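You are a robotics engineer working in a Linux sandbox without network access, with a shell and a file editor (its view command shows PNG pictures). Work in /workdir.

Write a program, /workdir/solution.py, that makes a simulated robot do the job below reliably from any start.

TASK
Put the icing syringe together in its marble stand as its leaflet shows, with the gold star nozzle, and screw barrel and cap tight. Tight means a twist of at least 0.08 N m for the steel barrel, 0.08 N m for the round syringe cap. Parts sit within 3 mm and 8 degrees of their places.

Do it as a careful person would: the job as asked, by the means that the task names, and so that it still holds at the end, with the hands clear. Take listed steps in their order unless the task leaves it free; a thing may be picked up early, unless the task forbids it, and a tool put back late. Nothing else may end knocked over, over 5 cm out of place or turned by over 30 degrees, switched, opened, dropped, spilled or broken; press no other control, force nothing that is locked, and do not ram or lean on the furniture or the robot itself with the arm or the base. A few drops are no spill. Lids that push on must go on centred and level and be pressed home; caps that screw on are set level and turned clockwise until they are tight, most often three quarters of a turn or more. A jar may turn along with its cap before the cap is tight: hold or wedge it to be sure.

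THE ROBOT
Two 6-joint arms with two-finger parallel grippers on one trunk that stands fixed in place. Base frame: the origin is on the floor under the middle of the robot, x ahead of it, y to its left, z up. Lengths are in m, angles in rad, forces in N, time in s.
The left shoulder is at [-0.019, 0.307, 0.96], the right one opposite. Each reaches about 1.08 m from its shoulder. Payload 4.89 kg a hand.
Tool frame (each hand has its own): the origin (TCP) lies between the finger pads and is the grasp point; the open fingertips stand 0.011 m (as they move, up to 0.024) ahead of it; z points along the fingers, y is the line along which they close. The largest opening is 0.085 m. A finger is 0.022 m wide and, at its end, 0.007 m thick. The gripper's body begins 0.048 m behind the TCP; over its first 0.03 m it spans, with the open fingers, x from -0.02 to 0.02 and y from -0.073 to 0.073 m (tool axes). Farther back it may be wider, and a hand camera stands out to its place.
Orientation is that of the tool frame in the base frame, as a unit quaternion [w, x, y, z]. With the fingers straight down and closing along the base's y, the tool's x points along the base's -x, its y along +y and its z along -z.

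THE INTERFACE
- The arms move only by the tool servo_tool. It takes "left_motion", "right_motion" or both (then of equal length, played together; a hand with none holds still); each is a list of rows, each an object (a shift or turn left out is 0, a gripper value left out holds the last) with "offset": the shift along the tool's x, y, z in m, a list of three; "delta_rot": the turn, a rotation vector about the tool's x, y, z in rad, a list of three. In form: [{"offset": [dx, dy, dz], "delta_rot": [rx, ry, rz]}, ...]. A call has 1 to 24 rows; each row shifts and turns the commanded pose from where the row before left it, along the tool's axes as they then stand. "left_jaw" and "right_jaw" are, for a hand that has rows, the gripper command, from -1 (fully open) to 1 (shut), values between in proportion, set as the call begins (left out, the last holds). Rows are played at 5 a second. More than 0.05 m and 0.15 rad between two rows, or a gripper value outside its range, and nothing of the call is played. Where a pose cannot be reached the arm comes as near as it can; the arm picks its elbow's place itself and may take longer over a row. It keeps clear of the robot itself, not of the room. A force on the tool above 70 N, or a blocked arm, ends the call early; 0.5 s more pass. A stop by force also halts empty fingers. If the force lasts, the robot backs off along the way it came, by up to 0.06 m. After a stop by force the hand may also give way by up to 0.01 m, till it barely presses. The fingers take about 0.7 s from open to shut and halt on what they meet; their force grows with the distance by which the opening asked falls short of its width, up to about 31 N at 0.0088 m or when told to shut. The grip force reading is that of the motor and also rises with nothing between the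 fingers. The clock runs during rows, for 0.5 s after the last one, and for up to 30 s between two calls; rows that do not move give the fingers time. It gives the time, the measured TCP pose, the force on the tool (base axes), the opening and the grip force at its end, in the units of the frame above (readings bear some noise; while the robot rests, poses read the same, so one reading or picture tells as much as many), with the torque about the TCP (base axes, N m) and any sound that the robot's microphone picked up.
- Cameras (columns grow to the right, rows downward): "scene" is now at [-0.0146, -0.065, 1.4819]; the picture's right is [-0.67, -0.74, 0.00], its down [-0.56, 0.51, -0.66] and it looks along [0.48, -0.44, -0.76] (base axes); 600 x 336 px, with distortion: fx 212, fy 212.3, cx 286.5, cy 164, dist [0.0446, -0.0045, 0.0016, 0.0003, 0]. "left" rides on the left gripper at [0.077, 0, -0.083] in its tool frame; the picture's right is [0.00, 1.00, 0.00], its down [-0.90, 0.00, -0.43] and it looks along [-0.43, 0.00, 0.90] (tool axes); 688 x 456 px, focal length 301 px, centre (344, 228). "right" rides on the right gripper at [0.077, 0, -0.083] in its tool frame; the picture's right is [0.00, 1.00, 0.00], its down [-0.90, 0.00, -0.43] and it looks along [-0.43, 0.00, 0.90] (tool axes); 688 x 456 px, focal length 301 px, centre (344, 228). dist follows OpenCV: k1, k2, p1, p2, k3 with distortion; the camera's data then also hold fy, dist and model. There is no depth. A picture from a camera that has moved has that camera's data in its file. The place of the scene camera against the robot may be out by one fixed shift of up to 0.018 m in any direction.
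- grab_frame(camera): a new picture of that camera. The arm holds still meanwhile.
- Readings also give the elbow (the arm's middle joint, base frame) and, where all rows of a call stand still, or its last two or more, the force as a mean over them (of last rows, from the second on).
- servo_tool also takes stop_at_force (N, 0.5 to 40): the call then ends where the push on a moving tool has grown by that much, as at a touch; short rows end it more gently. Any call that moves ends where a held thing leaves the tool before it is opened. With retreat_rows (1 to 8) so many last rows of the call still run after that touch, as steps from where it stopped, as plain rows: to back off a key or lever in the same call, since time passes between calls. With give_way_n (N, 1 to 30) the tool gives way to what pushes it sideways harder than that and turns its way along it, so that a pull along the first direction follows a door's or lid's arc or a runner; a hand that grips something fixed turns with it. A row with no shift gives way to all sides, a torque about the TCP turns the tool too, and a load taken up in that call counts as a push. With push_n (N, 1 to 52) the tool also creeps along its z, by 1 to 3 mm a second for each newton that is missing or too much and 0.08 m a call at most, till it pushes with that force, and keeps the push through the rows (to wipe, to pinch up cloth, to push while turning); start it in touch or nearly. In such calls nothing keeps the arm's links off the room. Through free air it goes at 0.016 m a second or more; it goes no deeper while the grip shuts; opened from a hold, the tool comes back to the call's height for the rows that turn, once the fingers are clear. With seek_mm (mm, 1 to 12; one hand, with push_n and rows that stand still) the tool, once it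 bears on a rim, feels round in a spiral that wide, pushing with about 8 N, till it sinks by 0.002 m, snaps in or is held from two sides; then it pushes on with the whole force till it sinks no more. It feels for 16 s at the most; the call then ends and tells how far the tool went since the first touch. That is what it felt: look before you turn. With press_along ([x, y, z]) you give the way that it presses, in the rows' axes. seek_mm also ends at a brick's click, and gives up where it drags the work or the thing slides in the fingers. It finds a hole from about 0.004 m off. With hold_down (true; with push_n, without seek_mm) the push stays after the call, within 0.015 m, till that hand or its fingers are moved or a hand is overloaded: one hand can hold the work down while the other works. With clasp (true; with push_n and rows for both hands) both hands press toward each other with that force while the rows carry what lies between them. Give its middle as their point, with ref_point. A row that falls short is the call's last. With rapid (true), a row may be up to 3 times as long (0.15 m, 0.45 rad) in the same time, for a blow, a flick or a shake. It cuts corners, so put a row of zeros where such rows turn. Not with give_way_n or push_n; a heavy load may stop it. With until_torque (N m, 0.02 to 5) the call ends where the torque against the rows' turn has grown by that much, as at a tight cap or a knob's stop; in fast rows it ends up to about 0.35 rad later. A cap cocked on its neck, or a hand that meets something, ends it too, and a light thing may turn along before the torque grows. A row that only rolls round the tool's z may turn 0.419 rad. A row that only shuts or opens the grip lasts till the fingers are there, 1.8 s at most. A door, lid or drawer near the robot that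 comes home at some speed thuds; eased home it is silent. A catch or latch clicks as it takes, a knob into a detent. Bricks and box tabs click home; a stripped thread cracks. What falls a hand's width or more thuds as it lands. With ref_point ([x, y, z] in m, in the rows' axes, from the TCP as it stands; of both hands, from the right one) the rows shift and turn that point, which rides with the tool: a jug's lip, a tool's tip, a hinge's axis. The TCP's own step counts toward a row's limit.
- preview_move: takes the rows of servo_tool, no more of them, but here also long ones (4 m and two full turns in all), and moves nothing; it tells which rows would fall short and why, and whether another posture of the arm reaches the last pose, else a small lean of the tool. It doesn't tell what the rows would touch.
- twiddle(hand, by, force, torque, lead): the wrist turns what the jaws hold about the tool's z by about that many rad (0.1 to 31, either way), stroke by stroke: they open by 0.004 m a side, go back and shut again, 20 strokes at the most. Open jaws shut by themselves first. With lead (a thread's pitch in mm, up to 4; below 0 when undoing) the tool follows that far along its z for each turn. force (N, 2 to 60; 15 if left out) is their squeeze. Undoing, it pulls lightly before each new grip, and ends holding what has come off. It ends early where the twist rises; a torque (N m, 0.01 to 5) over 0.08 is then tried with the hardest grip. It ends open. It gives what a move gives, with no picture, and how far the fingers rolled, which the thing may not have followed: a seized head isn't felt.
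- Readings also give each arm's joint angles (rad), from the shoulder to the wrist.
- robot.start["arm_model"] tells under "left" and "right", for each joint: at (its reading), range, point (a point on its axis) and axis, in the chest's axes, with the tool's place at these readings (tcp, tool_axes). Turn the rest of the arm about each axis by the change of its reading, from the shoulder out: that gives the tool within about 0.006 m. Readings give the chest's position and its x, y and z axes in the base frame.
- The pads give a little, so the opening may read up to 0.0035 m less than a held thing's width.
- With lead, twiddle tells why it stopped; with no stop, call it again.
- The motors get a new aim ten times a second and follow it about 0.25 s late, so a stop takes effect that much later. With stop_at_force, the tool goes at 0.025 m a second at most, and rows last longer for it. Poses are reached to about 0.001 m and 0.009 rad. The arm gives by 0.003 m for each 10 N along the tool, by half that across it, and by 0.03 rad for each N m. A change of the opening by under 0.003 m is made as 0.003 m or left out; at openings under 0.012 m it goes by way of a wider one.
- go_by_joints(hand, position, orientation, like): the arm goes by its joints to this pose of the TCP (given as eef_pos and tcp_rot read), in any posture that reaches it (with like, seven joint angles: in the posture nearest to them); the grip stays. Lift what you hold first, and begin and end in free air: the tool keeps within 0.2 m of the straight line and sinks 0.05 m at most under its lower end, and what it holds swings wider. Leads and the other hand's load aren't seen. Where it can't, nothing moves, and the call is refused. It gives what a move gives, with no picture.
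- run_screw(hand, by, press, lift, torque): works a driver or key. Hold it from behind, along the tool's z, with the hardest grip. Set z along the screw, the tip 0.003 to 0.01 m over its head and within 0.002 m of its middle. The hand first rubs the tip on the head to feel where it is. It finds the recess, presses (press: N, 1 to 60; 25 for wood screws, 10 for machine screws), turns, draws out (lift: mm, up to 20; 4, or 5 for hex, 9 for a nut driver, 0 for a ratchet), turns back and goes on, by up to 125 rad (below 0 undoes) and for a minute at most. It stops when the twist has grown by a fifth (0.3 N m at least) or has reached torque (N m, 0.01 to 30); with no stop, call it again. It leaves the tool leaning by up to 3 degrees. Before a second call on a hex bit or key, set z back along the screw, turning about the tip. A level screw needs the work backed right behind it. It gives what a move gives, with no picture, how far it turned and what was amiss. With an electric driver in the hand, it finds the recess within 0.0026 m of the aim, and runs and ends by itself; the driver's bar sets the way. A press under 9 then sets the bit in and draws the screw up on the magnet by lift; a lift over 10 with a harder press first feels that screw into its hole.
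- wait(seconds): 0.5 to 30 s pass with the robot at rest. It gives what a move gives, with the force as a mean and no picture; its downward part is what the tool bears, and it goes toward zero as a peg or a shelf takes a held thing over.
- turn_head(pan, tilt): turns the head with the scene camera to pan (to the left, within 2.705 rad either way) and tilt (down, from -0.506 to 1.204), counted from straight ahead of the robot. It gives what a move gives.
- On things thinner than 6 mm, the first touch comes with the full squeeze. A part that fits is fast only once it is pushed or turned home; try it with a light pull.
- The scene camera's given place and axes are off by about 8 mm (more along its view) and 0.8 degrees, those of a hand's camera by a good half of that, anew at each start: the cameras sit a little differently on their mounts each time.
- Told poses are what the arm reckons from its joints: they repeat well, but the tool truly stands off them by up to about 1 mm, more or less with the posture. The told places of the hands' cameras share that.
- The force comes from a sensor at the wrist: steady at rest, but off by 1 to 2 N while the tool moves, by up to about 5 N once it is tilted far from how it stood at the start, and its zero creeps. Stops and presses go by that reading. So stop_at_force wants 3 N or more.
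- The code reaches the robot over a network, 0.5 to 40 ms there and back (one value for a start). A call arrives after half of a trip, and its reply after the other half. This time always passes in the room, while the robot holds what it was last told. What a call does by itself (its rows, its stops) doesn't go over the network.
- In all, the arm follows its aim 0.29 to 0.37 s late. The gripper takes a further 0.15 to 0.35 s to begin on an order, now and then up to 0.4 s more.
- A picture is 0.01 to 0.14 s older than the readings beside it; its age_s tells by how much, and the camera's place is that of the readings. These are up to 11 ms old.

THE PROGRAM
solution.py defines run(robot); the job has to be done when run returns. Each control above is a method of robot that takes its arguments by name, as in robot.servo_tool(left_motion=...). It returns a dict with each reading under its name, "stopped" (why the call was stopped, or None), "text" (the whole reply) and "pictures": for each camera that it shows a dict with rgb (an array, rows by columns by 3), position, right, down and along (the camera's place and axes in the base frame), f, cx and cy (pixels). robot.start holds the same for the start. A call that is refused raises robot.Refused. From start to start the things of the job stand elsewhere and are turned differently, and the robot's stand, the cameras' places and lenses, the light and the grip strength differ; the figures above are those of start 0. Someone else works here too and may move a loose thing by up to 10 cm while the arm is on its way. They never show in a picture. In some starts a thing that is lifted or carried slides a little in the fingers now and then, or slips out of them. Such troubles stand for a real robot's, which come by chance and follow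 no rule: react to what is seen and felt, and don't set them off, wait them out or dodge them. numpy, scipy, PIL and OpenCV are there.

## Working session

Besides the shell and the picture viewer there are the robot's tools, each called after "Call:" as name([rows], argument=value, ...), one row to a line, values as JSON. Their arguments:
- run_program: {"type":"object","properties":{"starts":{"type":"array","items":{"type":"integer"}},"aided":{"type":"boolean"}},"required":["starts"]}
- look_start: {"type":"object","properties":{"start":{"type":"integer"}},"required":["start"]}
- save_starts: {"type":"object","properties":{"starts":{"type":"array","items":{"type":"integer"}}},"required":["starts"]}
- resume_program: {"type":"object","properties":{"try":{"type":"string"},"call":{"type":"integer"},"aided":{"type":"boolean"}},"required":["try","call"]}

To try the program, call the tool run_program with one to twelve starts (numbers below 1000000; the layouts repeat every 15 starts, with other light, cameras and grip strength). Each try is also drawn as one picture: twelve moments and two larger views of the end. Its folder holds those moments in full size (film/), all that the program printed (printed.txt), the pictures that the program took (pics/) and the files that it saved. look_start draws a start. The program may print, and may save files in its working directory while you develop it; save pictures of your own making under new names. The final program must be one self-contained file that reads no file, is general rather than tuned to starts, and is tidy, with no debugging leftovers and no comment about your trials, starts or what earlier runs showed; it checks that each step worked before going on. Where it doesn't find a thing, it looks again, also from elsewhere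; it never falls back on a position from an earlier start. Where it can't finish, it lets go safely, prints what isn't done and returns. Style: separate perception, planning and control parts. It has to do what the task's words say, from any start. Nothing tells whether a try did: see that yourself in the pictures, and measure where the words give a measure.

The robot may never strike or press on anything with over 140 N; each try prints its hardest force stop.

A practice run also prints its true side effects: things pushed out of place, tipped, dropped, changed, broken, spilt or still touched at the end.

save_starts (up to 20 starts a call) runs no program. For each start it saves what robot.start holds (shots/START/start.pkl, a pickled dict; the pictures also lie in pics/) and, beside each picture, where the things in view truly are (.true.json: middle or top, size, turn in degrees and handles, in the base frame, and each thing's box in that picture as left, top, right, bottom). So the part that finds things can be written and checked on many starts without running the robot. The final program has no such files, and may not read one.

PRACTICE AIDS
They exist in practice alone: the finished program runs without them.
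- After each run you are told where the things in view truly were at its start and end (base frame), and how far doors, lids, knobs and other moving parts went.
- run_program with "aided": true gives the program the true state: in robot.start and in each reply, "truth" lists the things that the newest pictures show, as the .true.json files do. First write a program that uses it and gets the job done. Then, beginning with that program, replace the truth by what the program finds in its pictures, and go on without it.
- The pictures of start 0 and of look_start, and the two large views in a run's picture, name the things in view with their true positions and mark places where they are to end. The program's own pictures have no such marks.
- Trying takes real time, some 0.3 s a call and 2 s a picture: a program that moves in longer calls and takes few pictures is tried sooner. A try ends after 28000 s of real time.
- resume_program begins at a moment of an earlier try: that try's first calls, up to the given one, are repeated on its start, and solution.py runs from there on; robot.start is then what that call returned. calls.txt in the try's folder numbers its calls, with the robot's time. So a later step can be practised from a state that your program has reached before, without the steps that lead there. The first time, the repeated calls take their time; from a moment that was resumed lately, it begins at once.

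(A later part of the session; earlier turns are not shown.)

```bash
cd /workdir && ls && ls runs/011_start5 && wc -l runs/011_start5/log.txt && head -150 runs/011_start5/log.txt | cut -c1-220
```

```text
build.sh
dev
pics
runs
shots
solution.py
src
start0
calls.txt
film
film.png
log.txt
pics
printed.txt
solution.py
views.pkl
173 runs/011_start5/log.txt
   8.1 centre [569.5, -519.8] right
   8.1 PREVIEW {'stopped': None, 'every row is in reach': '', 'truth': [{'name': 'marble syringe stand', 'centre': [0.567, -0.481, 0.765], 'size': [0.12, 0.1, 0.05], 'yaw': 175.0, 'tilt': 0, 'foot_top_z': [0.74, 0.79]}, 
  32.9 identify 8 | and 0.87 t0 [-1.1, 0.9, -0.0] | lar 0.87 t0 [-1.1, 1.2, -0.0] | zle 0.47 t0 [-0.4, 0.5, 0.5] | rel 0.77 t89 [139.5, 112.3, -0.0] | ger 0.78 t0 [-0.8, 0.6, 0.0] | cap 0.95 t0 [-0.8, 1.0, 0.5]
  55.1 survey cam [1.7, 3.7, -1.1, -3.9, -7.9, 2.1] stand [-0.7, 0.8, -0.0] cpu 6.97
  58.0 TRANSFER collar right True [-29.3, -0.0, 0.0] [-4.7, 0.0, 0.0]
  58.0 track collar pick col 0.91 [-0.3, 0.5, -0.0] at [428.7, -378.5]
  62.3   servo 18 {'stop_at_force': 5.0}  tcp [429.1, -379.4, 773.2] F [-0.2, 0.0, 0.4] tw -0.000 q6 0.25 g 67.3 
  62.3 track collar pick col 0.73 [-0.1, 0.4, -0.0] at [428.9, -378.6]
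  64.5 grip collar g 52.1 F [-0.1, -0.2, 0.8] tw 0.000
  64.5 inhand collar 0.81 d [-0.8, -0.1, 1.5] rot [-0.0, -0.0, -0.0] true [0.1, -0.9, 0.0]
  68.3 inhand collar 0.75 d [-0.3, -0.0, 5.7] rot [-0.0, -0.0, -0.0] true [0.5, -0.8, 4.1]
  68.3 track stand transfer 0.92 [-0.1, 0.6, -0.0] at [566.9, -480.4]
  71.8   servo 8 {'stop_at_force': 4.0} stop tcp [567.2, -480.2, 815.0] F [0.6, 0.3, 0.2] tw 0.010 q6 -0.30 g 52.1 
  72.8 lower True foot-target [-0.3, 0.3, 1.6] F [0.3, 0.1, -1.0]
  87.4 track stand inspect  0.88 [-0.8, 0.9, -0.0] at [566.2, -480.1]
  87.4 inseat collar 2 0.80 off [-0.3, 0.3, 0.4] tilt 0.53 err [-1.2, 1.2, 0.4] 0
  93.0 TRANSFER star nozzle right True [50.5, 0.0, 0.0] [-4.7, 0.0, -0.0]
  93.0 track star nozzle pick sta 0.62 [0.0, 0.5, 0.5] at [534.0, -373.5]
  97.3   servo 18 {'stop_at_force': 5.0}  tcp [534.0, -373.5, 789.2] F [-0.3, -0.2, 0.3] tw 0.020 q6 -1.10 g 45.9 
  97.3 track star nozzle pick sta 0.74 [-0.1, 0.6, 0.5] at [533.9, -373.4]
  99.0 grip star nozzle g 30.1 F [-0.4, -0.4, 0.2] tw 0.020
  99.0 inhand star nozzle 0.78 d [1.3, -0.1, -1.9] rot [-0.0, -0.0, -0.0] true [-0.2, -1.2, 0.5]
 103.4 inhand star nozzle 0.83 d [0.2, 0.1, -0.4] rot [-0.0, 0.0, 0.0] true [-2.5, -0.9, 1.8]
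 103.4 track collar transfer 0.79 [-1.1, 1.3, 0.4] at [565.9, -479.7]
 107.5   servo 17 {'stop_at_force': 4.0} stop tcp [567.0, -480.0, 825.4] F [0.5, -0.9, 0.1] tw 0.009 q6 -0.30 g 30.1 
 108.5 lower True foot-target [1.1, -0.0, 26.3] F [0.9, -0.3, -0.4]
 125.5 track stand inspect  0.92 [-0.7, 1.0, -0.0] at [566.3, -480.0]
 125.5 track collar inspect  0.77 [-0.7, 1.3, 0.4] at [566.3, -479.7]
 125.5 inseat star nozzle 2 0.74 off [-0.0, -1.1, 1.2] tilt 4.73 err [-0.8, 0.1, 1.7] 0
 131.1 MISHAP in read_barrel  the barrel is no longer where it was {'stand': ([0.567, -0.481, 0.765], 0), 'collar': ([0.567, -0.481, 0.79], 0), 'star nozzle': ([0.567, -0.481, 0.771], 0), 'plunger': ([0.72, -0.669, 0.809
 135.8   servo 13 {'stop_at_force': 5.0}  tcp [652.0, -451.1, 888.8] F [-0.2, 0.5, 0.3] tw -0.032 q6 2.91 g 85.3 
 158.8 inseat barrel 8 0.15 off [-0.1, -2.0, -0.1] tilt 1.19 err [142.7, 77.0, 75.4] 90
 158.8 identify 8 | and 0.74 t0 [-1.2, 1.0, -0.0] | lar 0.00 t0 [-1.2, 1.0, -0.0] | zle 0.00 t0 [-1.2, 1.0, 0.5] | rel 0.76 t89 [-1.0, 1.2, -0.0] | ger 0.77 t0 [-1.1, 0.6, 0.0] | cap 0.95 t0 [-0.9, 1.0, 0.5]
 158.8 survey cam [1.7, 3.7, -1.1, -3.9, -7.9, 2.1] stand [-1.2, 1.0, -0.0] cpu 13.43
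 166.1 track barrel read_bar 0.65 [-0.7, 1.4, -0.0] at [422.3, -557.6]
 166.1 chamfer end 1 -1.48 4.29
 174.3 track barrel read_bar 0.69 [-0.2, 0.4, -0.0] at [422.8, -558.6]
 174.3 chamfer end 0 -1.06 4.28
 174.3 barrel dir -1.00
 178.1 TRANSFER barrel right False [-60.9, 0.0, -0.0] [45.0, 0.0, -0.0]
 178.1 track barrel pick bar 0.70 [-0.5, 0.7, -0.0] at [422.5, -558.3]
 182.4   servo 18 {'stop_at_force': 5.0}  tcp [422.5, -556.5, 769.6] F [0.0, 0.3, 0.1] tw 0.020 q6 0.34 g 60.1 
 182.4 track barrel pick bar 0.69 [-0.5, 0.6, -0.0] at [422.5, -558.4]
 184.5 grip barrel g 43.7 F [0.3, 0.0, 2.8] tw 0.009
 184.5 inhand barrel 0.55 d [-2.0, -0.1, 6.7] rot [-0.0, 0.4, -0.0] true [-1.3, 0.0, 0.0]
 189.9 inhand barrel 0.75 d [1.5, 0.1, -6.9] rot [-0.0, -0.5, 0.0] true [2.7, -0.8, -7.0]
 192.6   servo 7 {'stop_at_force': 4.0} stop tcp [630.3, -617.0, 771.0] F [1.1, 0.1, -1.2] tw 0.011 q6 -1.34 g 43.7 
 192.6 lower True foot-target [0.4, -0.0, 6.8] F [1.1, 0.1, -1.2]
 199.5 TRANSFER barrel right True [45.0, 0.0, 30.0] [10.5, -0.0, -60.0]
 199.5 MISHAP in pick barrel the barrel is no longer where it was {'stand': ([0.567, -0.481, 0.765], 0), 'collar': ([0.567, -0.481, 0.79], 0), 'star nozzle': ([0.567, -0.481, 0.771], 0), 'plunger': ([0.72, -0.669, 0.809]
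 204.2   servo 13 {'stop_at_force': 5.0}  tcp [582.9, -664.0, 873.4] F [0.3, -0.4, -0.4] tw 0.001 q6 -1.69 g 76.3 
 232.3 inseat barrel 8 0.16 off [0.7, 0.2, -0.3] tilt 0.65 err [-72.5, 144.2, 75.2] 90
 232.3 identify 8 | and 0.75 t0 [-1.2, 0.9, -0.0] | lar 0.00 t0 [-1.2, 0.9, -0.0] | zle 0.00 t0 [-1.2, 0.9, 0.5] | rel 0.75 t90 [-1.3, 1.1, -0.0] | ger 0.74 t0 [-0.9, 0.6, 0.0] | cap 0.96 t0 [-1.0, 1.1, 0.5]
 232.3 survey cam [1.7, 3.7, -1.1, -3.9, -7.9, 2.1] stand [-1.2, 0.9, -0.0] cpu 19.18
 241.3 track barrel read_bar 0.69 [-0.4, 1.4, -0.0] at [638.6, -622.6]
 241.3 chamfer end 1 -4.27 4.26
 248.5 track barrel read_bar 0.73 [-1.2, 0.4, -0.0] at [637.8, -623.6]
 248.5 chamfer end 0 0.00 4.17
 248.5 barrel dir 0.01
 258.0 TRANSFER barrel right True [44.6, -0.0, -30.0] [-49.5, -0.0, 60.0]
 258.0 track barrel pick bar 0.86 [-0.4, 1.6, -0.0] at [638.6, -622.4]
 262.3   servo 18 {'stop_at_force': 5.0}  tcp [644.7, -617.4, 770.3] F [0.8, 0.2, 0.6] tw -0.022 q6 -1.09 g 60.5 
 262.3 track barrel pick bar 0.84 [-0.1, 1.8, -0.0] at [638.9, -622.2]
 264.4 grip barrel g 43.1 F [0.6, 0.2, 0.9] tw -0.005
 264.4 inhand barrel 0.47 d [-2.4, 0.0, 15.9] rot [-0.0, 0.0, 0.0] true [1.0, -0.6, 0.6]
 272.9 inhand barrel 0.63 d [-1.7, 0.0, -8.8] rot [0.0, 0.4, -0.0] true [-0.5, -0.4, -8.1]
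 272.9 track collar transfer 0.62 [-1.0, 1.7, -0.0] at [566.0, -479.3]
 275.2   servo 10 {'stop_at_force': 4.0} stop tcp [565.0, -477.9, 866.8] F [1.3, -0.6, -0.6] tw -0.035 q6 0.45 g 43.1 
 292.4   servo 3 {'push_n': 8.0, 'seek_mm': 4.0, 'press_along': [0.8686509634261909, 0.004078417573981308, 0.49540778178066935]}  tcp [564.9, -477.2, 865.6] F [-0.7, -1.8, 6.9] tw -0.027 q6 0.41 g 43.1 time: 292.4
left_eef_pos: [0.3595, 0.6199, 1.1196]
left_tcp_rot: [0.002, -0.248, 0.969, 0.001]
left_wrist_force: [0.0, -0.9, -0.8]
left_mean force: [0.11, -0.2, -0.88]
left_moment: [0.14, -0.02, 0.0]
left_finger_gap: 0.0853
left_grasp_force: 0.1
left_joint angles: [-0.97, -0.384, 0.0, 1.937, 1.559, 
 293.4   servo 9 {'stop_at_force': 4.0} stop tcp [565.5, -478.0, 865.9] F [0.2, -0.9, -0.8] tw -0.034 q6 0.43 g 43.1 
 293.4 lower False foot-target [0.7, -0.1, 26.8] F [0.2, -0.9, -0.8]
 294.4 inhand barrel 0.82 d [-1.6, 0.1, -9.7] rot [0.0, 0.4, -0.0] true [0.0, -0.5, -7.7]
 294.4 track collar transfer 0.69 [-1.8, 2.9, -0.0] at [565.2, -478.1]
 296.7   servo 10 {'stop_at_force': 4.0} stop tcp [564.0, -478.0, 866.0] F [1.8, -2.0, -0.9] tw -0.016 q6 0.45 g 43.1 
 313.9   servo 3 {'push_n': 8.0, 'seek_mm': 4.0, 'press_along': [0.8683802725373164, -0.0029773152174999984, 0.49588994531257813]}  tcp [563.3, -478.0, 865.7] F [2.7, -0.9, 3.9] tw -0.030 q6 0.46 g 43.1 time: 313.9
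left_eef_pos: [0.3597, 0.6197, 1.1196]
left_tcp_rot: [0.002, -0.248, 0.969, 0.001]
left_wrist_force: [0.2, -0.3, 0.4]
left_mean force: [-0.16, -0.75, -0.06]
left_moment: [0.05, 0.01, 0.0]
left_finger_gap: 0.0853
left_grasp_force: 0.1
left_joint angles: [-0.97, -0.384, 0.0, 1.937, 1.559, 
 314.9   servo 9 {'stop_at_force': 4.0} stop tcp [563.3, -477.8, 865.7] F [1.3, -1.3, -0.2] tw -0.052 q6 0.45 g 43.1 
 314.9 lower False foot-target [-1.2, -0.3, 26.9] F [1.3, -1.3, -0.2]
 315.9 inhand barrel 0.78 d [-1.3, 0.1, -9.6] rot [0.0, 0.3, -0.0] true [-0.2, -0.8, -7.5]
 315.9 track collar transfer 0.66 [-0.9, 1.7, -0.0] at [565.1, -479.3]
 318.2   servo 10 {'stop_at_force': 4.0} stop tcp [564.8, -478.9, 865.8] F [0.5, -1.3, -1.0] tw -0.076 q6 0.44 g 43.1 
 335.4   servo 3 {'push_n': 8.0, 'seek_mm': 4.0, 'press_along': [0.8697245616436579, -0.0012109815645042765, 0.49353593627759074]}  tcp [564.9, -478.8, 865.7] F [1.3, 0.7, 3.6] tw -0.050 q6 0.46 g 43.1 time: 335.4
left_eef_pos: [0.3596, 0.6198, 1.1196]
left_tcp_rot: [0.002, -0.248, 0.969, 0.001]
left_wrist_force: [0.4, 0.0, -0.4]
left_mean force: [0.38, -0.12, -0.61]
left_moment: [0.04, 0.05, 0.01]
left_finger_gap: 0.0853
left_grasp_force: 0.1
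left_joint angles: [-0.97, -0.384, 0.0, 1.937, 1.559, 
 336.4   servo 9 {'stop_at_force': 4.0} stop tcp [564.8, -479.1, 865.7] F [0.7, -0.4, 0.2] tw -0.008 q6 0.45 g 43.1 
 336.4 lower False foot-target [0.5, -0.2, 26.6] F [0.7, -0.4, 0.2]
 337.4 inhand barrel 0.83 d [-1.6, -0.1, -9.4] rot [0.0, 0.4, -0.0] true [-0.1, -0.6, -7.7]
 337.4 track collar transfer 0.67 [-1.4, 3.0, -0.0] at [565.6, -479.0]
 339.8   servo 10 {'stop_at_force': 4.0} stop tcp [564.9, -478.5, 866.0] F [1.1, -0.6, -1.8] tw -0.035 q6 0.45 g 43.1 
 357.0   servo 3 {'push_n': 8.0, 'seek_mm': 4.0, 'press_along': [0.8696982628100645, 0.0004017432860402015, 0.49358360007954916]}  tcp [565.3, -478.5, 865.8] F [1.4, 1.8, 6.0] tw -0.137 q6 0.46 g 43.1 time: 357.0
left_eef_pos: [0.3596, 0.6199, 1.1195]
left_tcp_rot: [0.002, -0.248, 0.969, 0.001]
left_wrist_force: [0.7, -0.7, -1.3]
left_mean force: [0.22, -0.77, -0.65]
left_moment: [0.11, 0.08, 0.01]
left_finger_gap: 0.0853
left_grasp_force: 0.3
left_joint angles: [-0.97, -0.384, 0.0, 1.937, 1.559,
 358.0   servo 9 {'stop_at_force': 4.0} stop tcp [565.4, -478.9, 865.9] F [0.5, -1.1, -2.2] tw -0.051 q6 0.45 g 43.1 
 358.0 lower False foot-target [0.4, -0.6, 27.0] F [0.5, -1.1, -2.2]
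 359.0 MISHAP in transfer barrel the barrel does not go in {'stand': ([0.567, -0.481, 0.765], 0), 'collar': ([0.567, -0.482, 0.79], 0), 'star nozzle': ([0.567, -0.481, 0.771], 0), 'plunger': ([0.72, -0.669, 0.809], 0), '
 360.2   servo 24 {'stop_at_force': 4.0} stop tcp [565.4, -478.7, 866.0] F [0.0, -0.6, -0.9] tw -0.047 q6 0.44 g 43.1 
 364.8   servo 13 {'stop_at_force': 5.0}  tcp [537.6, -446.3, 890.1] F [1.0, -0.5, -1.6] tw -0.048 q6 0.51 g 59.5 
 390.5 inseat barrel 8 0.18 off [-0.0, 0.1, 1.1] tilt 2.51 err [-15.0, -85.7, 52.6] 123
 390.5 identify 8 | and 0.71 t0 [-1.0, 1.2, -0.0] | lar 0.00 t0 [-1.0, 2.2, -0.0] | zle 0.00 t0 [-1.0, 1.2, 0.5] | rel 0.53 t90 [-56.1, -80.2, -24.0] | ger 0.78 t0 [-1.0, 0.8, 0.0] | cap 0.95 t0 [-0.9, 1.3, 0.5]
 390.5 survey cam [1.7, 3.7, -1.1, -3.9, -7.9, 2.1] stand [-1.0, 1.2, -0.0] cpu 24.56
 399.0 MISHAP in read_barrel  the barrel is no longer where it was {'stand': ([0.567, -0.481, 0.765], 0), 'collar': ([0.567, -0.482, 0.79], 0), 'star nozzle': ([0.567, -0.481, 0.771], 0), 'plunger': ([0.72, -0.669, 0.809
 403.7   servo 13 {'stop_at_force': 5.0}  tcp [511.2, -561.0, 888.4] F [0.0, 0.1, -0.5] tw -0.029 q6 -2.15 g 85.3 
 432.5 inseat barrel 8 0.16 off [1.1, 0.5, -0.4] tilt 2.13 err [-13.9, -85.5, 51.1] 123
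 432.5 identify 8 | and 0.71 t0 [-1.0, 1.0, -0.0] | lar 0.00 t0 [-1.0, 2.0, -0.0] | zle 0.00 t0 [-1.0, 1.0, 0.5] | rel 0.54 t90 [-56.1, -81.7, -24.0] | ger 0.77 t0 [-0.9, 0.7, 0.0] | cap 0.96 t0 [-0.9, 1.1, 0.5]
 432.5 survey cam [1.7, 3.7, -1.1, -3.9, -7.9, 2.1] stand [-1.0, 1.0, -0.0] cpu 28.69
 441.3 MISHAP in read_barrel  the barrel is no longer where it was {'stand': ([0.567, -0.481, 0.765], 0), 'collar': ([0.567, -0.482, 0.79], 0), 'star nozzle': ([0.567, -0.481, 0.771], 0), 'plunger': ([0.72, -0.669, 0.809
 446.0   servo 13 {'stop_at_force': 5.0}  tcp [513.8, -561.4, 888.7] F [0.2, 0.3, -0.4] tw -0.045 q6 -2.14 g 85.3 
 474.8 inseat barrel 8 0.17 off [1.0, 0.7, 0.3] tilt 2.71 err [-14.1, -85.2, 51.8] 123
 474.8 identify 8 | and 0.71 t0 [-1.2, 1.1, -0.0] | lar 0.00 t0 [-1.2, 2.1, -0.0] | zle 0.00 t0 [-1.2, 1.1, 0.5] | rel 0.52 t90 [-54.2, -81.6, -24.0] | ger 0.79 t0 [-1.2, 0.7, 0.0] | cap 0.96 t0 [-1.1, 1.2, 0.5]
 474.8 survey cam [1.7, 3.7, -1.1, -3.9, -7.9, 2.1] stand [-1.2, 1.1, -0.0] cpu 32.79
 482.6 track barrel read_bar 0.36 [-51.7, -80.9, -24.0] at [529.3, -474.9]
 482.6 chamfer end 1 3.68 4.21
 490.2 MISHAP in read_barrel  the barrel is no longer where it was {'stand': ([0.567, -0.481, 0.765], 0), 'collar': ([0.567, -0.482, 0.79], 0), 'star nozzle': ([0.567, -0.481, 0.771], 0), 'plunger': ([0.72, -0.669, 0.809
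 494.9   servo 13 {'stop_at_force': 5.0}  tcp [543.5, -387.9, 888.7] F [0.4, 0.5, -0.3] tw -0.027 q6 1.78 g 85.3 
 518.2 inseat barrel 8 0.16 off [1.1, -0.1, -0.4] tilt 1.58 err [-13.9, -86.1, 51.1] 123
 518.2 identify 8 | and 0.71 t0 [-1.0, 1.0, -0.0] | lar 0.00 t0 [-1.0, 2.0, -0.0] | zle 0.00 t0 [-1.0, 1.0, 0.5] | rel 0.56 t89 [-54.8, -81.8, -24.0] | ger 0.79 t0 [-0.9, 0.6, 0.0] | cap 0.95 t0 [-0.9, 1.1, 0.5]
 518.2 survey cam [1.7, 3.7, -1.1, -3.9, -7.9, 2.1] stand [-1.0, 1.0, -0.0] cpu 37.15
 527.0 MISHAP in read_barrel  the barrel is no longer where it was {'stand': ([0.567, -0.481, 0.765], 0), 'collar': ([0.567, -0.482, 0.79], 0), 'star nozzle': ([0.567, -0.481, 0.771], 0), 'plunger': ([0.72, -0.669, 0.809
 531.7   servo 13 {'stop_at_force': 5.0}  tcp [516.7, -563.4, 888.6] F [-0.2, 0.9, -0.7] tw -0.040 q6 -2.15 g 85.3 
 560.8 inseat barrel 8 0.16 off [1.4, -0.0, -0.7] tilt 1.46 err [-13.8, -86.0, 50.8] 123
 560.8 identify 8 | and 0.71 t0 [-1.1, 1.0, -0.0] | lar 0.00 t0 [-1.1, 2.0, -0.0] | zle 0.00 t0 [-1.1, 1.0, 0.5] | rel 0.53 t89 [-55.0, -82.4, -24.0] | ger 0.78 t0 [-1.1, 0.5, 0.0] | cap 0.95 t0 [-1.0, 1.1, 0.5]
 560.8 survey cam [1.7, 3.7, -1.1, -3.9, -7.9, 2.1] stand [-1.1, 1.0, -0.0] cpu 41.43
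 569.8 track barrel read_bar 0.46 [-50.0, -81.1, -24.0] at [531.0, -475.1]
```

```bash
cd /workdir && cat src/60_job.py
```

```text
# ======================================================================================
# THE JOB
# ======================================================================================

SURVEY_Z = 1.05
# ahead of and to the left of the work's centre, then yaw and pitch, as seen from the arm's base
SURVEY = [(0, 0, -2.4, -0.45), (-0.03, 0.14, -1.7, -0.1), (-0.22, 0.18, -0.8, 0.3), (-0.12, 0, 0, 0),
          (-0.2, 0, 0, 0.45), (-0.2, -0.2, 0.8, 0.25), (-0.03, -0.14, 1.7, -0.1), (0, 0, 2.5, -0.4)]
RECEIVER = {COLLAR: STAND, NOZZLE: COLLAR, BARREL: COLLAR, PLUNGER: BARREL, CAP: BARREL}
LEAST_SCORE = {STAND: 0.55, COLLAR: 0.5, NOZZLE: 0.35, BARREL: 0.5, PLUNGER: 0.45, CAP: 0.6}
HOVER = 0.012
END_OVER_END = frame(BARREL.length * UP, turn([0, np.pi, 0]))


class Job:
    def __init__(self, robot):
        self.arms = [Arm(robot, side) for side in ("right", "left")]
        self.arm = self.centre = self.grid = self.clutter = self.bare = None
        self.seen, self.done = {}, []
        self.barrel_read = False

    # ---- getting about ----

    def others(self, part):
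        return [sighting for other, sighting in self.seen.items() if other is not part]

    def terrain(self, without=None):
        return Terrain(self.grid, self.clutter, self.others(without))

    def travel(self, goal, gap):
        """Takes the empty hand to the frame by a free way. Tells whether there was one."""
        arm = self.arm
        points = np.concatenate([hand_points(gap), hand_points(round(arm.gap, 2))])
        for corners in itertools.islice(routes(arm.kinematics, self.terrain(), arm.tool, goal, points, 0.04), 4):
            if arm.can_follow(corners):
                arm.move(*corners, gap=gap)
                return True
        return False

    def rise(self):
        """Takes the hand up to where nothing on the table reaches."""
        arm, tool = self.arm, self.arm.tool
        inward = unit((arm.kinematics.base - tool[:3, 3]) * [1, 1, 0])
        if tool[2, 3] > SURVEY_Z - 0.01:
            return
        goals = [frame([*(tool[:3, 3] + way * inward)[:2], SURVEY_Z], tool_rotation(tool_angles(tool[:3, :3])[0]))
                 for way in (0, 0.06, 0.12, 0.2, -0.08)]
        goals = [goal for goal in goals if arm.kinematics.solve(goal)[1]]
        if self.grid is None or not any(self.travel(goal, round(arm.gap, 2)) for goal in goals):
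            arm.move(shifted(tool, 0.05 * UP), *goals[:1])

    def use(self, arm):
        """Parks the other arm at its side."""
        if arm is not self.arm:
            if self.arm:
                self.rise()
            for self.arm in sorted(self.arms, key=lambda other: other is arm):
                self.rise()
                if self.arm is not arm:
                    side = -self.arm.kinematics.sign
                    self.arm.move(frame([0.36, 0.62 * side, 1.12], tool_rotation(0.5 * side)), gap=FULL_GAP)

    def view_from(self, goals, gap):
        """A picture from the first of the frames that the hand can get to, or None."""
        return self.arm.look() if any(self.travel(goal, gap) for goal in goals[:6]) else None

    def close_views(self, target, elevation, distances, count=2):
        """Pictures of a point from sides well apart."""
        arm, terrain, gap = self.arm, self.terrain(), 0.07
        directions = np.cos(elevation) * heading(np.radians(np.arange(0, 360, 30))) + np.sin(elevation) * UP
        goals = viewpoints(arm.kinematics, terrain, arm.mount, gap, target, directions, distances)
        views = []
        while len(views) < count and (view := self.view_from(goals, gap)):
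            views.append(view)
            sides = unit(((goals @ arm.mount)[:, :3, 3] - target) * [1, 1, 0])
            goals = goals[sides @ unit((view.pose[:3, 3] - target) * [1, 1, 0]) < -0.1]
        return views

    # ---- finding things ----

    def find_work(self):
        """Looks from high up for the pink parts, and takes the free table round them as the work's centre."""
        for yaw, arm in itertools.product((0, 0.6, -0.6), self.arms):
            self.use(arm)
            side = -arm.kinematics.sign
            arm.move(frame([0.5, 0.25 * side, 1.15], tool_rotation(yaw, 0, 0.15)), gap=FULL_GAP)
            view = arm.look()
            for spot in ([0.68, 0.05 * side], [0.58, 0.5 * side]):
                self.centre = work_centre(view.picture, view.tool, view.gap, spot)
                if self.centre is not None:
                    return self.use(min(self.arms, key=lambda arm: np.linalg.norm(self.centre - arm.kinematics.base[:2])
                                        + 0.1 * (arm is not self.arm)))
        raise Mishap("the parts are nowhere in sight")

    def survey_views(self, centre):
        arm, views = self.arm, []
        self.rise()
        facing = np.arctan2(*(centre - arm.kinematics.base[:2])[::-1])
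        nothing = Terrain(Grid.around(centre, 0.1, 0.05), np.full((2, 2), TABLE_Z), [])
        for ahead, left, yaw, pitch in SURVEY:
            shifts = np.array(sorted(np.arange(-0.3, 0.2, 0.02), key=abs))
            places = [*centre, SURVEY_Z] + (ahead + shifts[:, None]) * heading(facing) + left * heading(facing + np.pi / 2)
            goals = frame(places, tool_rotation(facing + yaw, 0, pitch))
            for goal in goals[nothing.clearance(arm.kinematics, goals, hand_points(FULL_GAP)) > 0][:9:3]:
                if arm.can_follow([goal]):
                    arm.move(goal, gap=FULL_GAP)
                    views.append(arm.look())
                    break
        if len(views) < 3:
            raise Mishap("the table could not be seen from enough sides")
        return views

    def survey(self):
        """Finds the parts and the clutter afresh, and looks further round while a part is missing."""
        arm, views = self.arm, self.survey_views(self.centre)
        self.grid = Grid.around(self.centre, 1.2, 0.005)
        if not arm.calibrated:
            shift = reading_offset(views)
            arm.offset = arm.offset + shift
            for view in views:
                view.tool = shifted(view.tool, shift)
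            arm.camera.error = Features(views).mount_error()
            learn_table_colour(views, self.centre)
        for elsewhere in ([0, 0.25], [0, -0.25], [0.2, 0], None):
            volume = Volume(views, self.grid)
            self.identify(volume)
            missing = [part.name for part in [STAND, *ASSEMBLY] if part not in self.seen]
            if not missing or elsewhere is None:
                break
            views = views[:len(SURVEY)] + self.survey_views(self.centre + elsewhere)
        if not arm.calibrated:
            refine(list(self.seen.values()), views, (3, 2, 2), mount=True)
        self.clutter = clutter_heights(volume, list(self.seen.values()), Features(views).points())
        self.bare = table_area(volume)[0]
        if missing:
            raise LookupError("not found: " + ", ".join(missing))
        if not arm.calibrated:
            views += self.close_views(self.seen[STAND].middle, 1.2, [0.2, 0.24, 0.3])
            refine(list(self.seen.values()), views, (3, 2, 2), mount=True)
            arm.calibrated = True
        self.centre = np.mean([sighting.middle[:2] for sighting in self.seen.values()], 0)

    def identify(self, volume):
        """Finds the stand with what sits in it, then the loose parts."""
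        before, self.seen = self.seen, {}
        stand = detect(STAND, volume)
        if stand is None or stand.score < LEAST_SCORE[STAND]:
            return
        self.seen[STAND] = stand
        for part in self.done:
            self.seen[part] = Sighting(part, shifted(stand.pose, (part.seat - part.thread) * UP))
        for part in ASSEMBLY[len(self.done):]:
            found = [detect(part, volume, self.others(part))]
            if part is ASSEMBLY[len(self.done)] and part in before:
                found.append(self.sight_in_seat(part, volume.views))
            best = max(filter(None, found), key=lambda sighting: sighting.score, default=None)
            if best and best.score >= LEAST_SCORE[part]:
                self.seen[part] = best
        self.barrel_read = False

    def seat(self, part):
        """The part's frame once it is set in place, on the axis of the part that takes it."""
        stand = self.seen[STAND].pose
        return frame([*self.seen[RECEIVER[part]].middle[:2], stand[2, 3] + part.seat], stand[:3, :3])

    def sight_in_seat(self, part, views):
        sighting = Sighting(part, self.seat(part), LOOSE)
        refine([sighting], views, (6, 4, 3, 2), self.others(part))
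        sighting.score = agreement(sighting, views, self.others(part)) or 0.0
        return sighting

    def is_seated(self, part):
        sighting = self.seen[part]
        off = sighting.middle - part.middle(self.seat(part))
        return (np.linalg.norm(off[:2]) < 0.005 and -0.004 - part.thread < off[2] < 0.004
                and sighting.tilt < np.radians(7))

    def track(self, part, views, limit, extra=()):
        """Measures a part again where it was last seen."""
        old, others = self.seen[part], [*self.others(part), *extra]
        new = Sighting(part, old.pose)
        refine([new], views, (8, 5, 3, 2), others)
        score = agreement(new, views, others)
        if score is None:
            return old
        if score < 0.6 * LEAST_SCORE[part] or np.linalg.norm(new.middle - old.middle) > limit:
            raise Mishap(f"the {part.name} is no longer where it was")
        self.seen[part] = new
        return new

    def read_barrel(self):
        """Looks into the barrel's mouths: the chamfered one has to come on top."""
        arm, terrain, evidence = self.arm, self.terrain(BARREL), 0.0
        for end in (1, 0):
            pose = self.seen[BARREL].pose
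            mouth, outward = pose[:3, 3] + end * BARREL.length * pose[:3, 2], (2 * end - 1) * pose[:3, 2]
            directions = unit(np.cos(0.9) * heading(np.radians(np.arange(0, 360, 15))) + np.sin(0.9) * UP)
            directions = directions[np.argsort(-directions @ outward)]
            directions = directions[directions @ outward > 0.45]
            view = self.view_from(viewpoints(arm.kinematics, self.terrain(), arm.mount, 0.07, mouth + 0.012 * outward,
                                             directions, [0.17, 0.2, 0.24]), 0.07)
            if view:
                depth, weight = mouth_chamfer(self.track(BARREL, [view], 0.006).pose, end, view)
                evidence += (2 * end - 1) * weight * np.clip(depth - 0.0008, -0.001, 0.001)
        if evidence < 0:
            self.seen[BARREL].pose = self.seen[BARREL].pose @ END_OVER_END
        self.barrel_read = True

    # ---- handling parts ----

    def entry(self, part):
        """The height at which the part's foot hangs clear over what is assembled."""
        return HOVER + max(self.seen[other].pose[2, 3] + other.length for other in [STAND, *self.done])

    def begin_transfer(self, part):
        """Chooses how to carry the part, and brings the open hand before it."""
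        terrain, source, seat = self.terrain(part), self.seen[part].pose, self.seat(part)
        bare, rise = self.grid.at(self.bare, terrain.grid.points), self.entry(part) - seat[2, 3]
        for arms in ([self.arm], self.arms):
            for transfer in itertools.islice(transfers(arms, terrain, bare, part, source, seat, rise), 0, 120, 3):
                if transfer.arm is not self.arm:
                    self.use(transfer.arm)
                    self.survey()
                    return None
                in_hand = invert(transfer.take) @ source
                way = self.carry_route(part, transfer, transfer.take, in_hand, terrain)
                before = backed(transfer.take, APPROACH)
                if way and self.travel(before, part.width + SPARE_GAP):
                    if self.arm.can_follow([transfer.take, *way, transfer.leave]):
                        return transfer
        raise Mishap(f"there is no way to take the {part.name}")

    def carry_route(self, part, transfer, tool, in_hand, terrain):
        """The way from the grasp to where the part hangs over its target, or None."""
        kinematics = self.arm.kinematics
        points = np.concatenate([hand_points(part.width), load_points(part, in_hand)])
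        lifts = shifted(np.array([tool] * 8), np.linspace(0.015, 0.12, 8)[:, None] * UP)
        lifts = lifts[terrain.clearance(kinematics, lifts, points) >= 0]
        over = self.hover(part, transfer, in_hand)
        way = next(routes(kinematics, terrain, lifts[0], over, points, 0.008), None) if len(lifts) else None
        return way and [lifts[0], *way]

    def hover(self, part, transfer, in_hand):
        """The tool's frame with the part straight over its target."""
        goal = self.aim(part, transfer, in_hand)
        return shifted(goal, (self.entry(part) - self.seat(part)[2, 3] if transfer.final else 0.02) * UP)

    def aim(self, part, transfer, in_hand):
        """The tool's frame that puts the part, as it sits in the hand, on its target."""
        target = self.seat(part) if transfer.final else transfer.target
        planned = transfer.leave @ in_hand
        spin = np.arctan2(*(target[:3, :3].T @ planned[:3, 0])[1::-1])
        if part.spin_period:
            spin -= wrap(spin, part.spin_period)
        return target @ frame(rotation=yawed(spin)) @ invert(in_hand)

    def sight_in_hand(self, part, in_hand, view):
        """The held part's frame in the tool's frame, as one picture shows it."""
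        spread = IN_HAND * [1, 1, 1, *[1 if part.length > 0.1 else 0.01] * 3]
        sighting = Sighting(part, view.tool @ in_hand, spread, view.tool[:3, :3])
        refine([sighting], [view], (14, 9, 5, 3, 2))
        return invert(view.tool) @ sighting.pose, agreement(sighting, [view]) or 0.0

    def pick(self, part, transfer):
        """Takes the part; returns its frame in the hand, and that frame as the camera shows it."""
        arm, planned = self.arm, invert(transfer.take) @ self.seen[part].pose
        goal = self.track(part, [arm.look()], 0.006).pose @ invert(planned)
        if difference(backed(goal, APPROACH), arm.tool)[0] > 0.002:
            arm.move(backed(goal, APPROACH))
        if arm.feel(goal):
            raise Mishap(f"the fingers touched something beside the {part.name}")
        pose = self.track(part, [arm.look()], 0.003).pose
        arm.grip(part)
        # The pads centre and square the part; it keeps its place and its lean between them.
        found = invert(arm.tool) @ pose
        lean = Rotation.from_matrix(found[:3, :3] @ planned[:3, :3].T).as_rotvec() * [0, 1, 0]
        contact = invert(planned)[2, 3] * UP
        rotation = turn(lean) @ planned[:3, :3]
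        in_hand = frame(carry(found, contact[None])[0] * [1, 0, 1] - rotation @ contact, rotation)
        return in_hand, self.sight_in_hand(part, in_hand, arm.look())[0]

    def transfer(self, part):
        """Carries the part to its seat, or to a place from where it can be taken better."""
        transfer = self.begin_transfer(part)
        if transfer is None:
            return
        arm = self.arm
        gripped, shown = self.pick(part, transfer)
        way = self.carry_route(part, transfer, arm.tool, gripped, self.terrain(part))
        if not way:
            raise Mishap(f"there is no way to carry the {part.name}")
        arm.move(*way)
        for attempt in range(4):
            view = arm.look()
            now, score = self.sight_in_hand(part, shown, view)
            in_hand = now @ invert(shown) @ gripped
            if transfer.final:
                self.track(RECEIVER[part], [view], 0.005, [Sighting(part, view.tool @ in_hand)])
            arm.move(self.hover(part, transfer, in_hand))
            if self.lower(part, transfer, in_hand):
                break
            arm.move(self.hover(part, transfer, in_hand))
        else:
            raise Mishap(f"the {part.name} does not go in")
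        self.seen[part] = Sighting(part, arm.tool @ in_hand if transfer.final else self.aim(part, transfer, in_hand) @ in_hand)
        self.let_go(part)
        if transfer.final:
            self.inspect(part)

    def lower(self, part, transfer, in_hand):
        """Lowers the held part till it bears. Tells whether it got down to its target."""
        arm, goal = self.arm, self.aim(part, transfer, in_hand)
        touched = arm.feel(shifted(goal, -(0.003 + part.thread) * UP), 4.0)
        allowed = 0.004 + (max(transfer.leave[2, 3] - goal[2, 3], 0) if transfer.final else 0.004)
        if touched and arm.tool[2, 3] - goal[2, 3] > allowed and transfer.final:
            arm.seek()
            arm.feel(shifted(arm.tool, (goal[2, 3] - arm.tool[2, 3] - 0.003 - part.thread) * UP), 4.0)
        if part.fall and arm.tool[2, 3] - goal[2, 3] <= allowed:
            arm.move(shifted(arm.tool, 0.0015 * UP))
        return arm.tool[2, 3] - goal[2, 3] <= allowed + 0.002 * bool(part.fall)

    def let_go(self, part):
        self.arm.set_gap(part.width + SPARE_GAP)
        self.arm.move(backed(self.arm.tool, APPROACH))

    def inspect(self, part):
        """Measures the part in its seat, and what it sits in, from two sides."""
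        top = part.middle(self.seat(part)) + part.length / 2 * UP
        views = self.close_views(top, 1.1, [0.17, 0.2, 0.24, 0.3])
        self.seen[part] = Sighting(part, self.seat(part))
        for other in {STAND, RECEIVER[part]}:
            self.track(other, views, 0.01)
        self.seen[part] = self.sight_in_seat(part, views)
        if self.seen[part].score < 0.6 * LEAST_SCORE[part] or not self.is_seated(part):
            raise Mishap(f"the {part.name} does not sit in its place")

    def stroke_range(self, part):
        """The tool's frames, in clockwise order, through which the hand can turn the seated part."""
        height, depth = part.grips[-1 if part is BARREL else 0]
        place = self.seat(part)[:3, 3] + (height + tip_reach(part.width) - depth) * UP
        kinematics, terrain = self.arm.kinematics, self.terrain(part)
        facing = kinematics.sign * kinematics.solve(frame(place, FINGERS_DOWN))[0][0]
        tools = frame(place, tool_rotation(facing - np.arange(-2.8, 2.81, 0.1)))
        points = hand_points(part.width + SPARE_GAP)
        free = np.minimum(*(terrain.clearance(kinematics, frames, points)
                            for frames in (tools, backed(tools, APPROACH)))) > 0.003
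        labels, count = ndimage.label(free)
        return tools[labels == 1 + np.bincount(labels)[1:].argmax()] if count else tools[:0]

    def screw(self, part):
        """Turns the part clockwise, stroke by stroke, till it is tight. Tells whether it got so."""
        arm, tools = self.arm, self.stroke_range(part)
        while len(tools) > 10 and not (self.travel(backed(tools[0], APPROACH), part.width + SPARE_GAP)
                                       and arm.can_follow(tools[::5])):
            tools = tools[3:-3]
        if len(tools) <= 10:
            raise Mishap(f"there is no room to turn the {part.name}")
        start = shifted(tools[0], (self.track(part, [arm.look()], 0.005).middle - tools[0][:3, 3]) * [1, 1, 0])
        if arm.feel(start):
            raise Mishap(f"the fingers touched something beside the {part.name}")
        stroke, turned = 0.1 * (len(tools) - 1), 0.0
        while turned < 16:
            slack = arm.twist
            arm.grip(part)
            used = 0.0
            while used < stroke - 0.05 and arm.twist - slack < TIGHT:
                before = arm.read("joint angles")[-1]
                if turned + used == 0:
                    arm.wind(0.5, 0.1, push_n=6.0, until_torque=SNUG)
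                elif arm.twist - slack > SNUG:
                    arm.wind(0.03, 0.03)
                else:
                    arm.wind(stroke - used, 0.06, until_torque=SNUG)
                used += max(abs(arm.read("joint angles")[-1] - before), 0.01)
            turned += used
            if arm.twist - slack >= TIGHT:
                self.let_go(part)
                return True
            arm.set_gap(part.width + SPARE_GAP)
            arm.move(frame(arm.tool[:3, 3], start[:3, :3]))
        self.let_go(part)
        return False

    # ---- the order of work ----

    def advance(self, part):
        """Does what the part needs next."""
        if not self.is_seated(part):
            if part is BARREL and not self.barrel_read:
                self.read_barrel()
            self.transfer(part)
            return
        if part.thread:
            tight = self.screw(part)
            self.inspect(part)
            if not tight and part is BARREL:
                self.seen[part].pose = self.seen[part].pose @ END_OVER_END
                self.barrel_read = True
                return
            if not tight or self.seen[part].pose[2, 3] > self.seat(part)[2, 3] - part.thread + 0.003:
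                raise Mishap(f"the {part.name} has not gone down its thread")
        self.seen[part].spread = RESTING
        self.done.append(part)

    def back_off(self):
        """Sets down what the hand holds and draws the hand back."""
        arm = self.arm
        if arm.holding:
            arm.feel(shifted(arm.tool, -0.2 * UP), 4.0)
        arm.set_gap(min(arm.gap + SPARE_GAP, FULL_GAP))
        if arm.tool[2, 3] < SURVEY_Z - APPROACH:
            arm.feel(backed(arm.tool, 0.05))
        self.rise()

    def work(self):
        mishaps, lost = 0, True
        for _ in range(40):
            try:
                if lost:
                    if self.centre is None:
                        self.find_work()
                    else:
                        self.back_off()
                    self.survey()
                    lost = False
                if len(self.done) == len(ASSEMBLY):
                    return
                self.advance(ASSEMBLY[len(self.done)])
            except Mishap as mishap:
                print(f"Looking again: {mishap}.")
                mishaps, lost = mishaps + 1, True
                if mishaps > 10:
                    return


def run(robot):
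    job = Job(robot)
    try:
        job.work()
    except LookupError as error:
        print(f"Giving up: {error}.")
    try:
        job.back_off() if job.arm.holding else job.rise()
    except Mishap as mishap:
        print(f"The hand could not be drawn back: {mishap}.")
    left = [part.name for part in ASSEMBLY if part not in job.done]
    print("Not done: " + ", ".join(left) + "." if left else "The syringe is assembled; barrel and cap are tight.")
```

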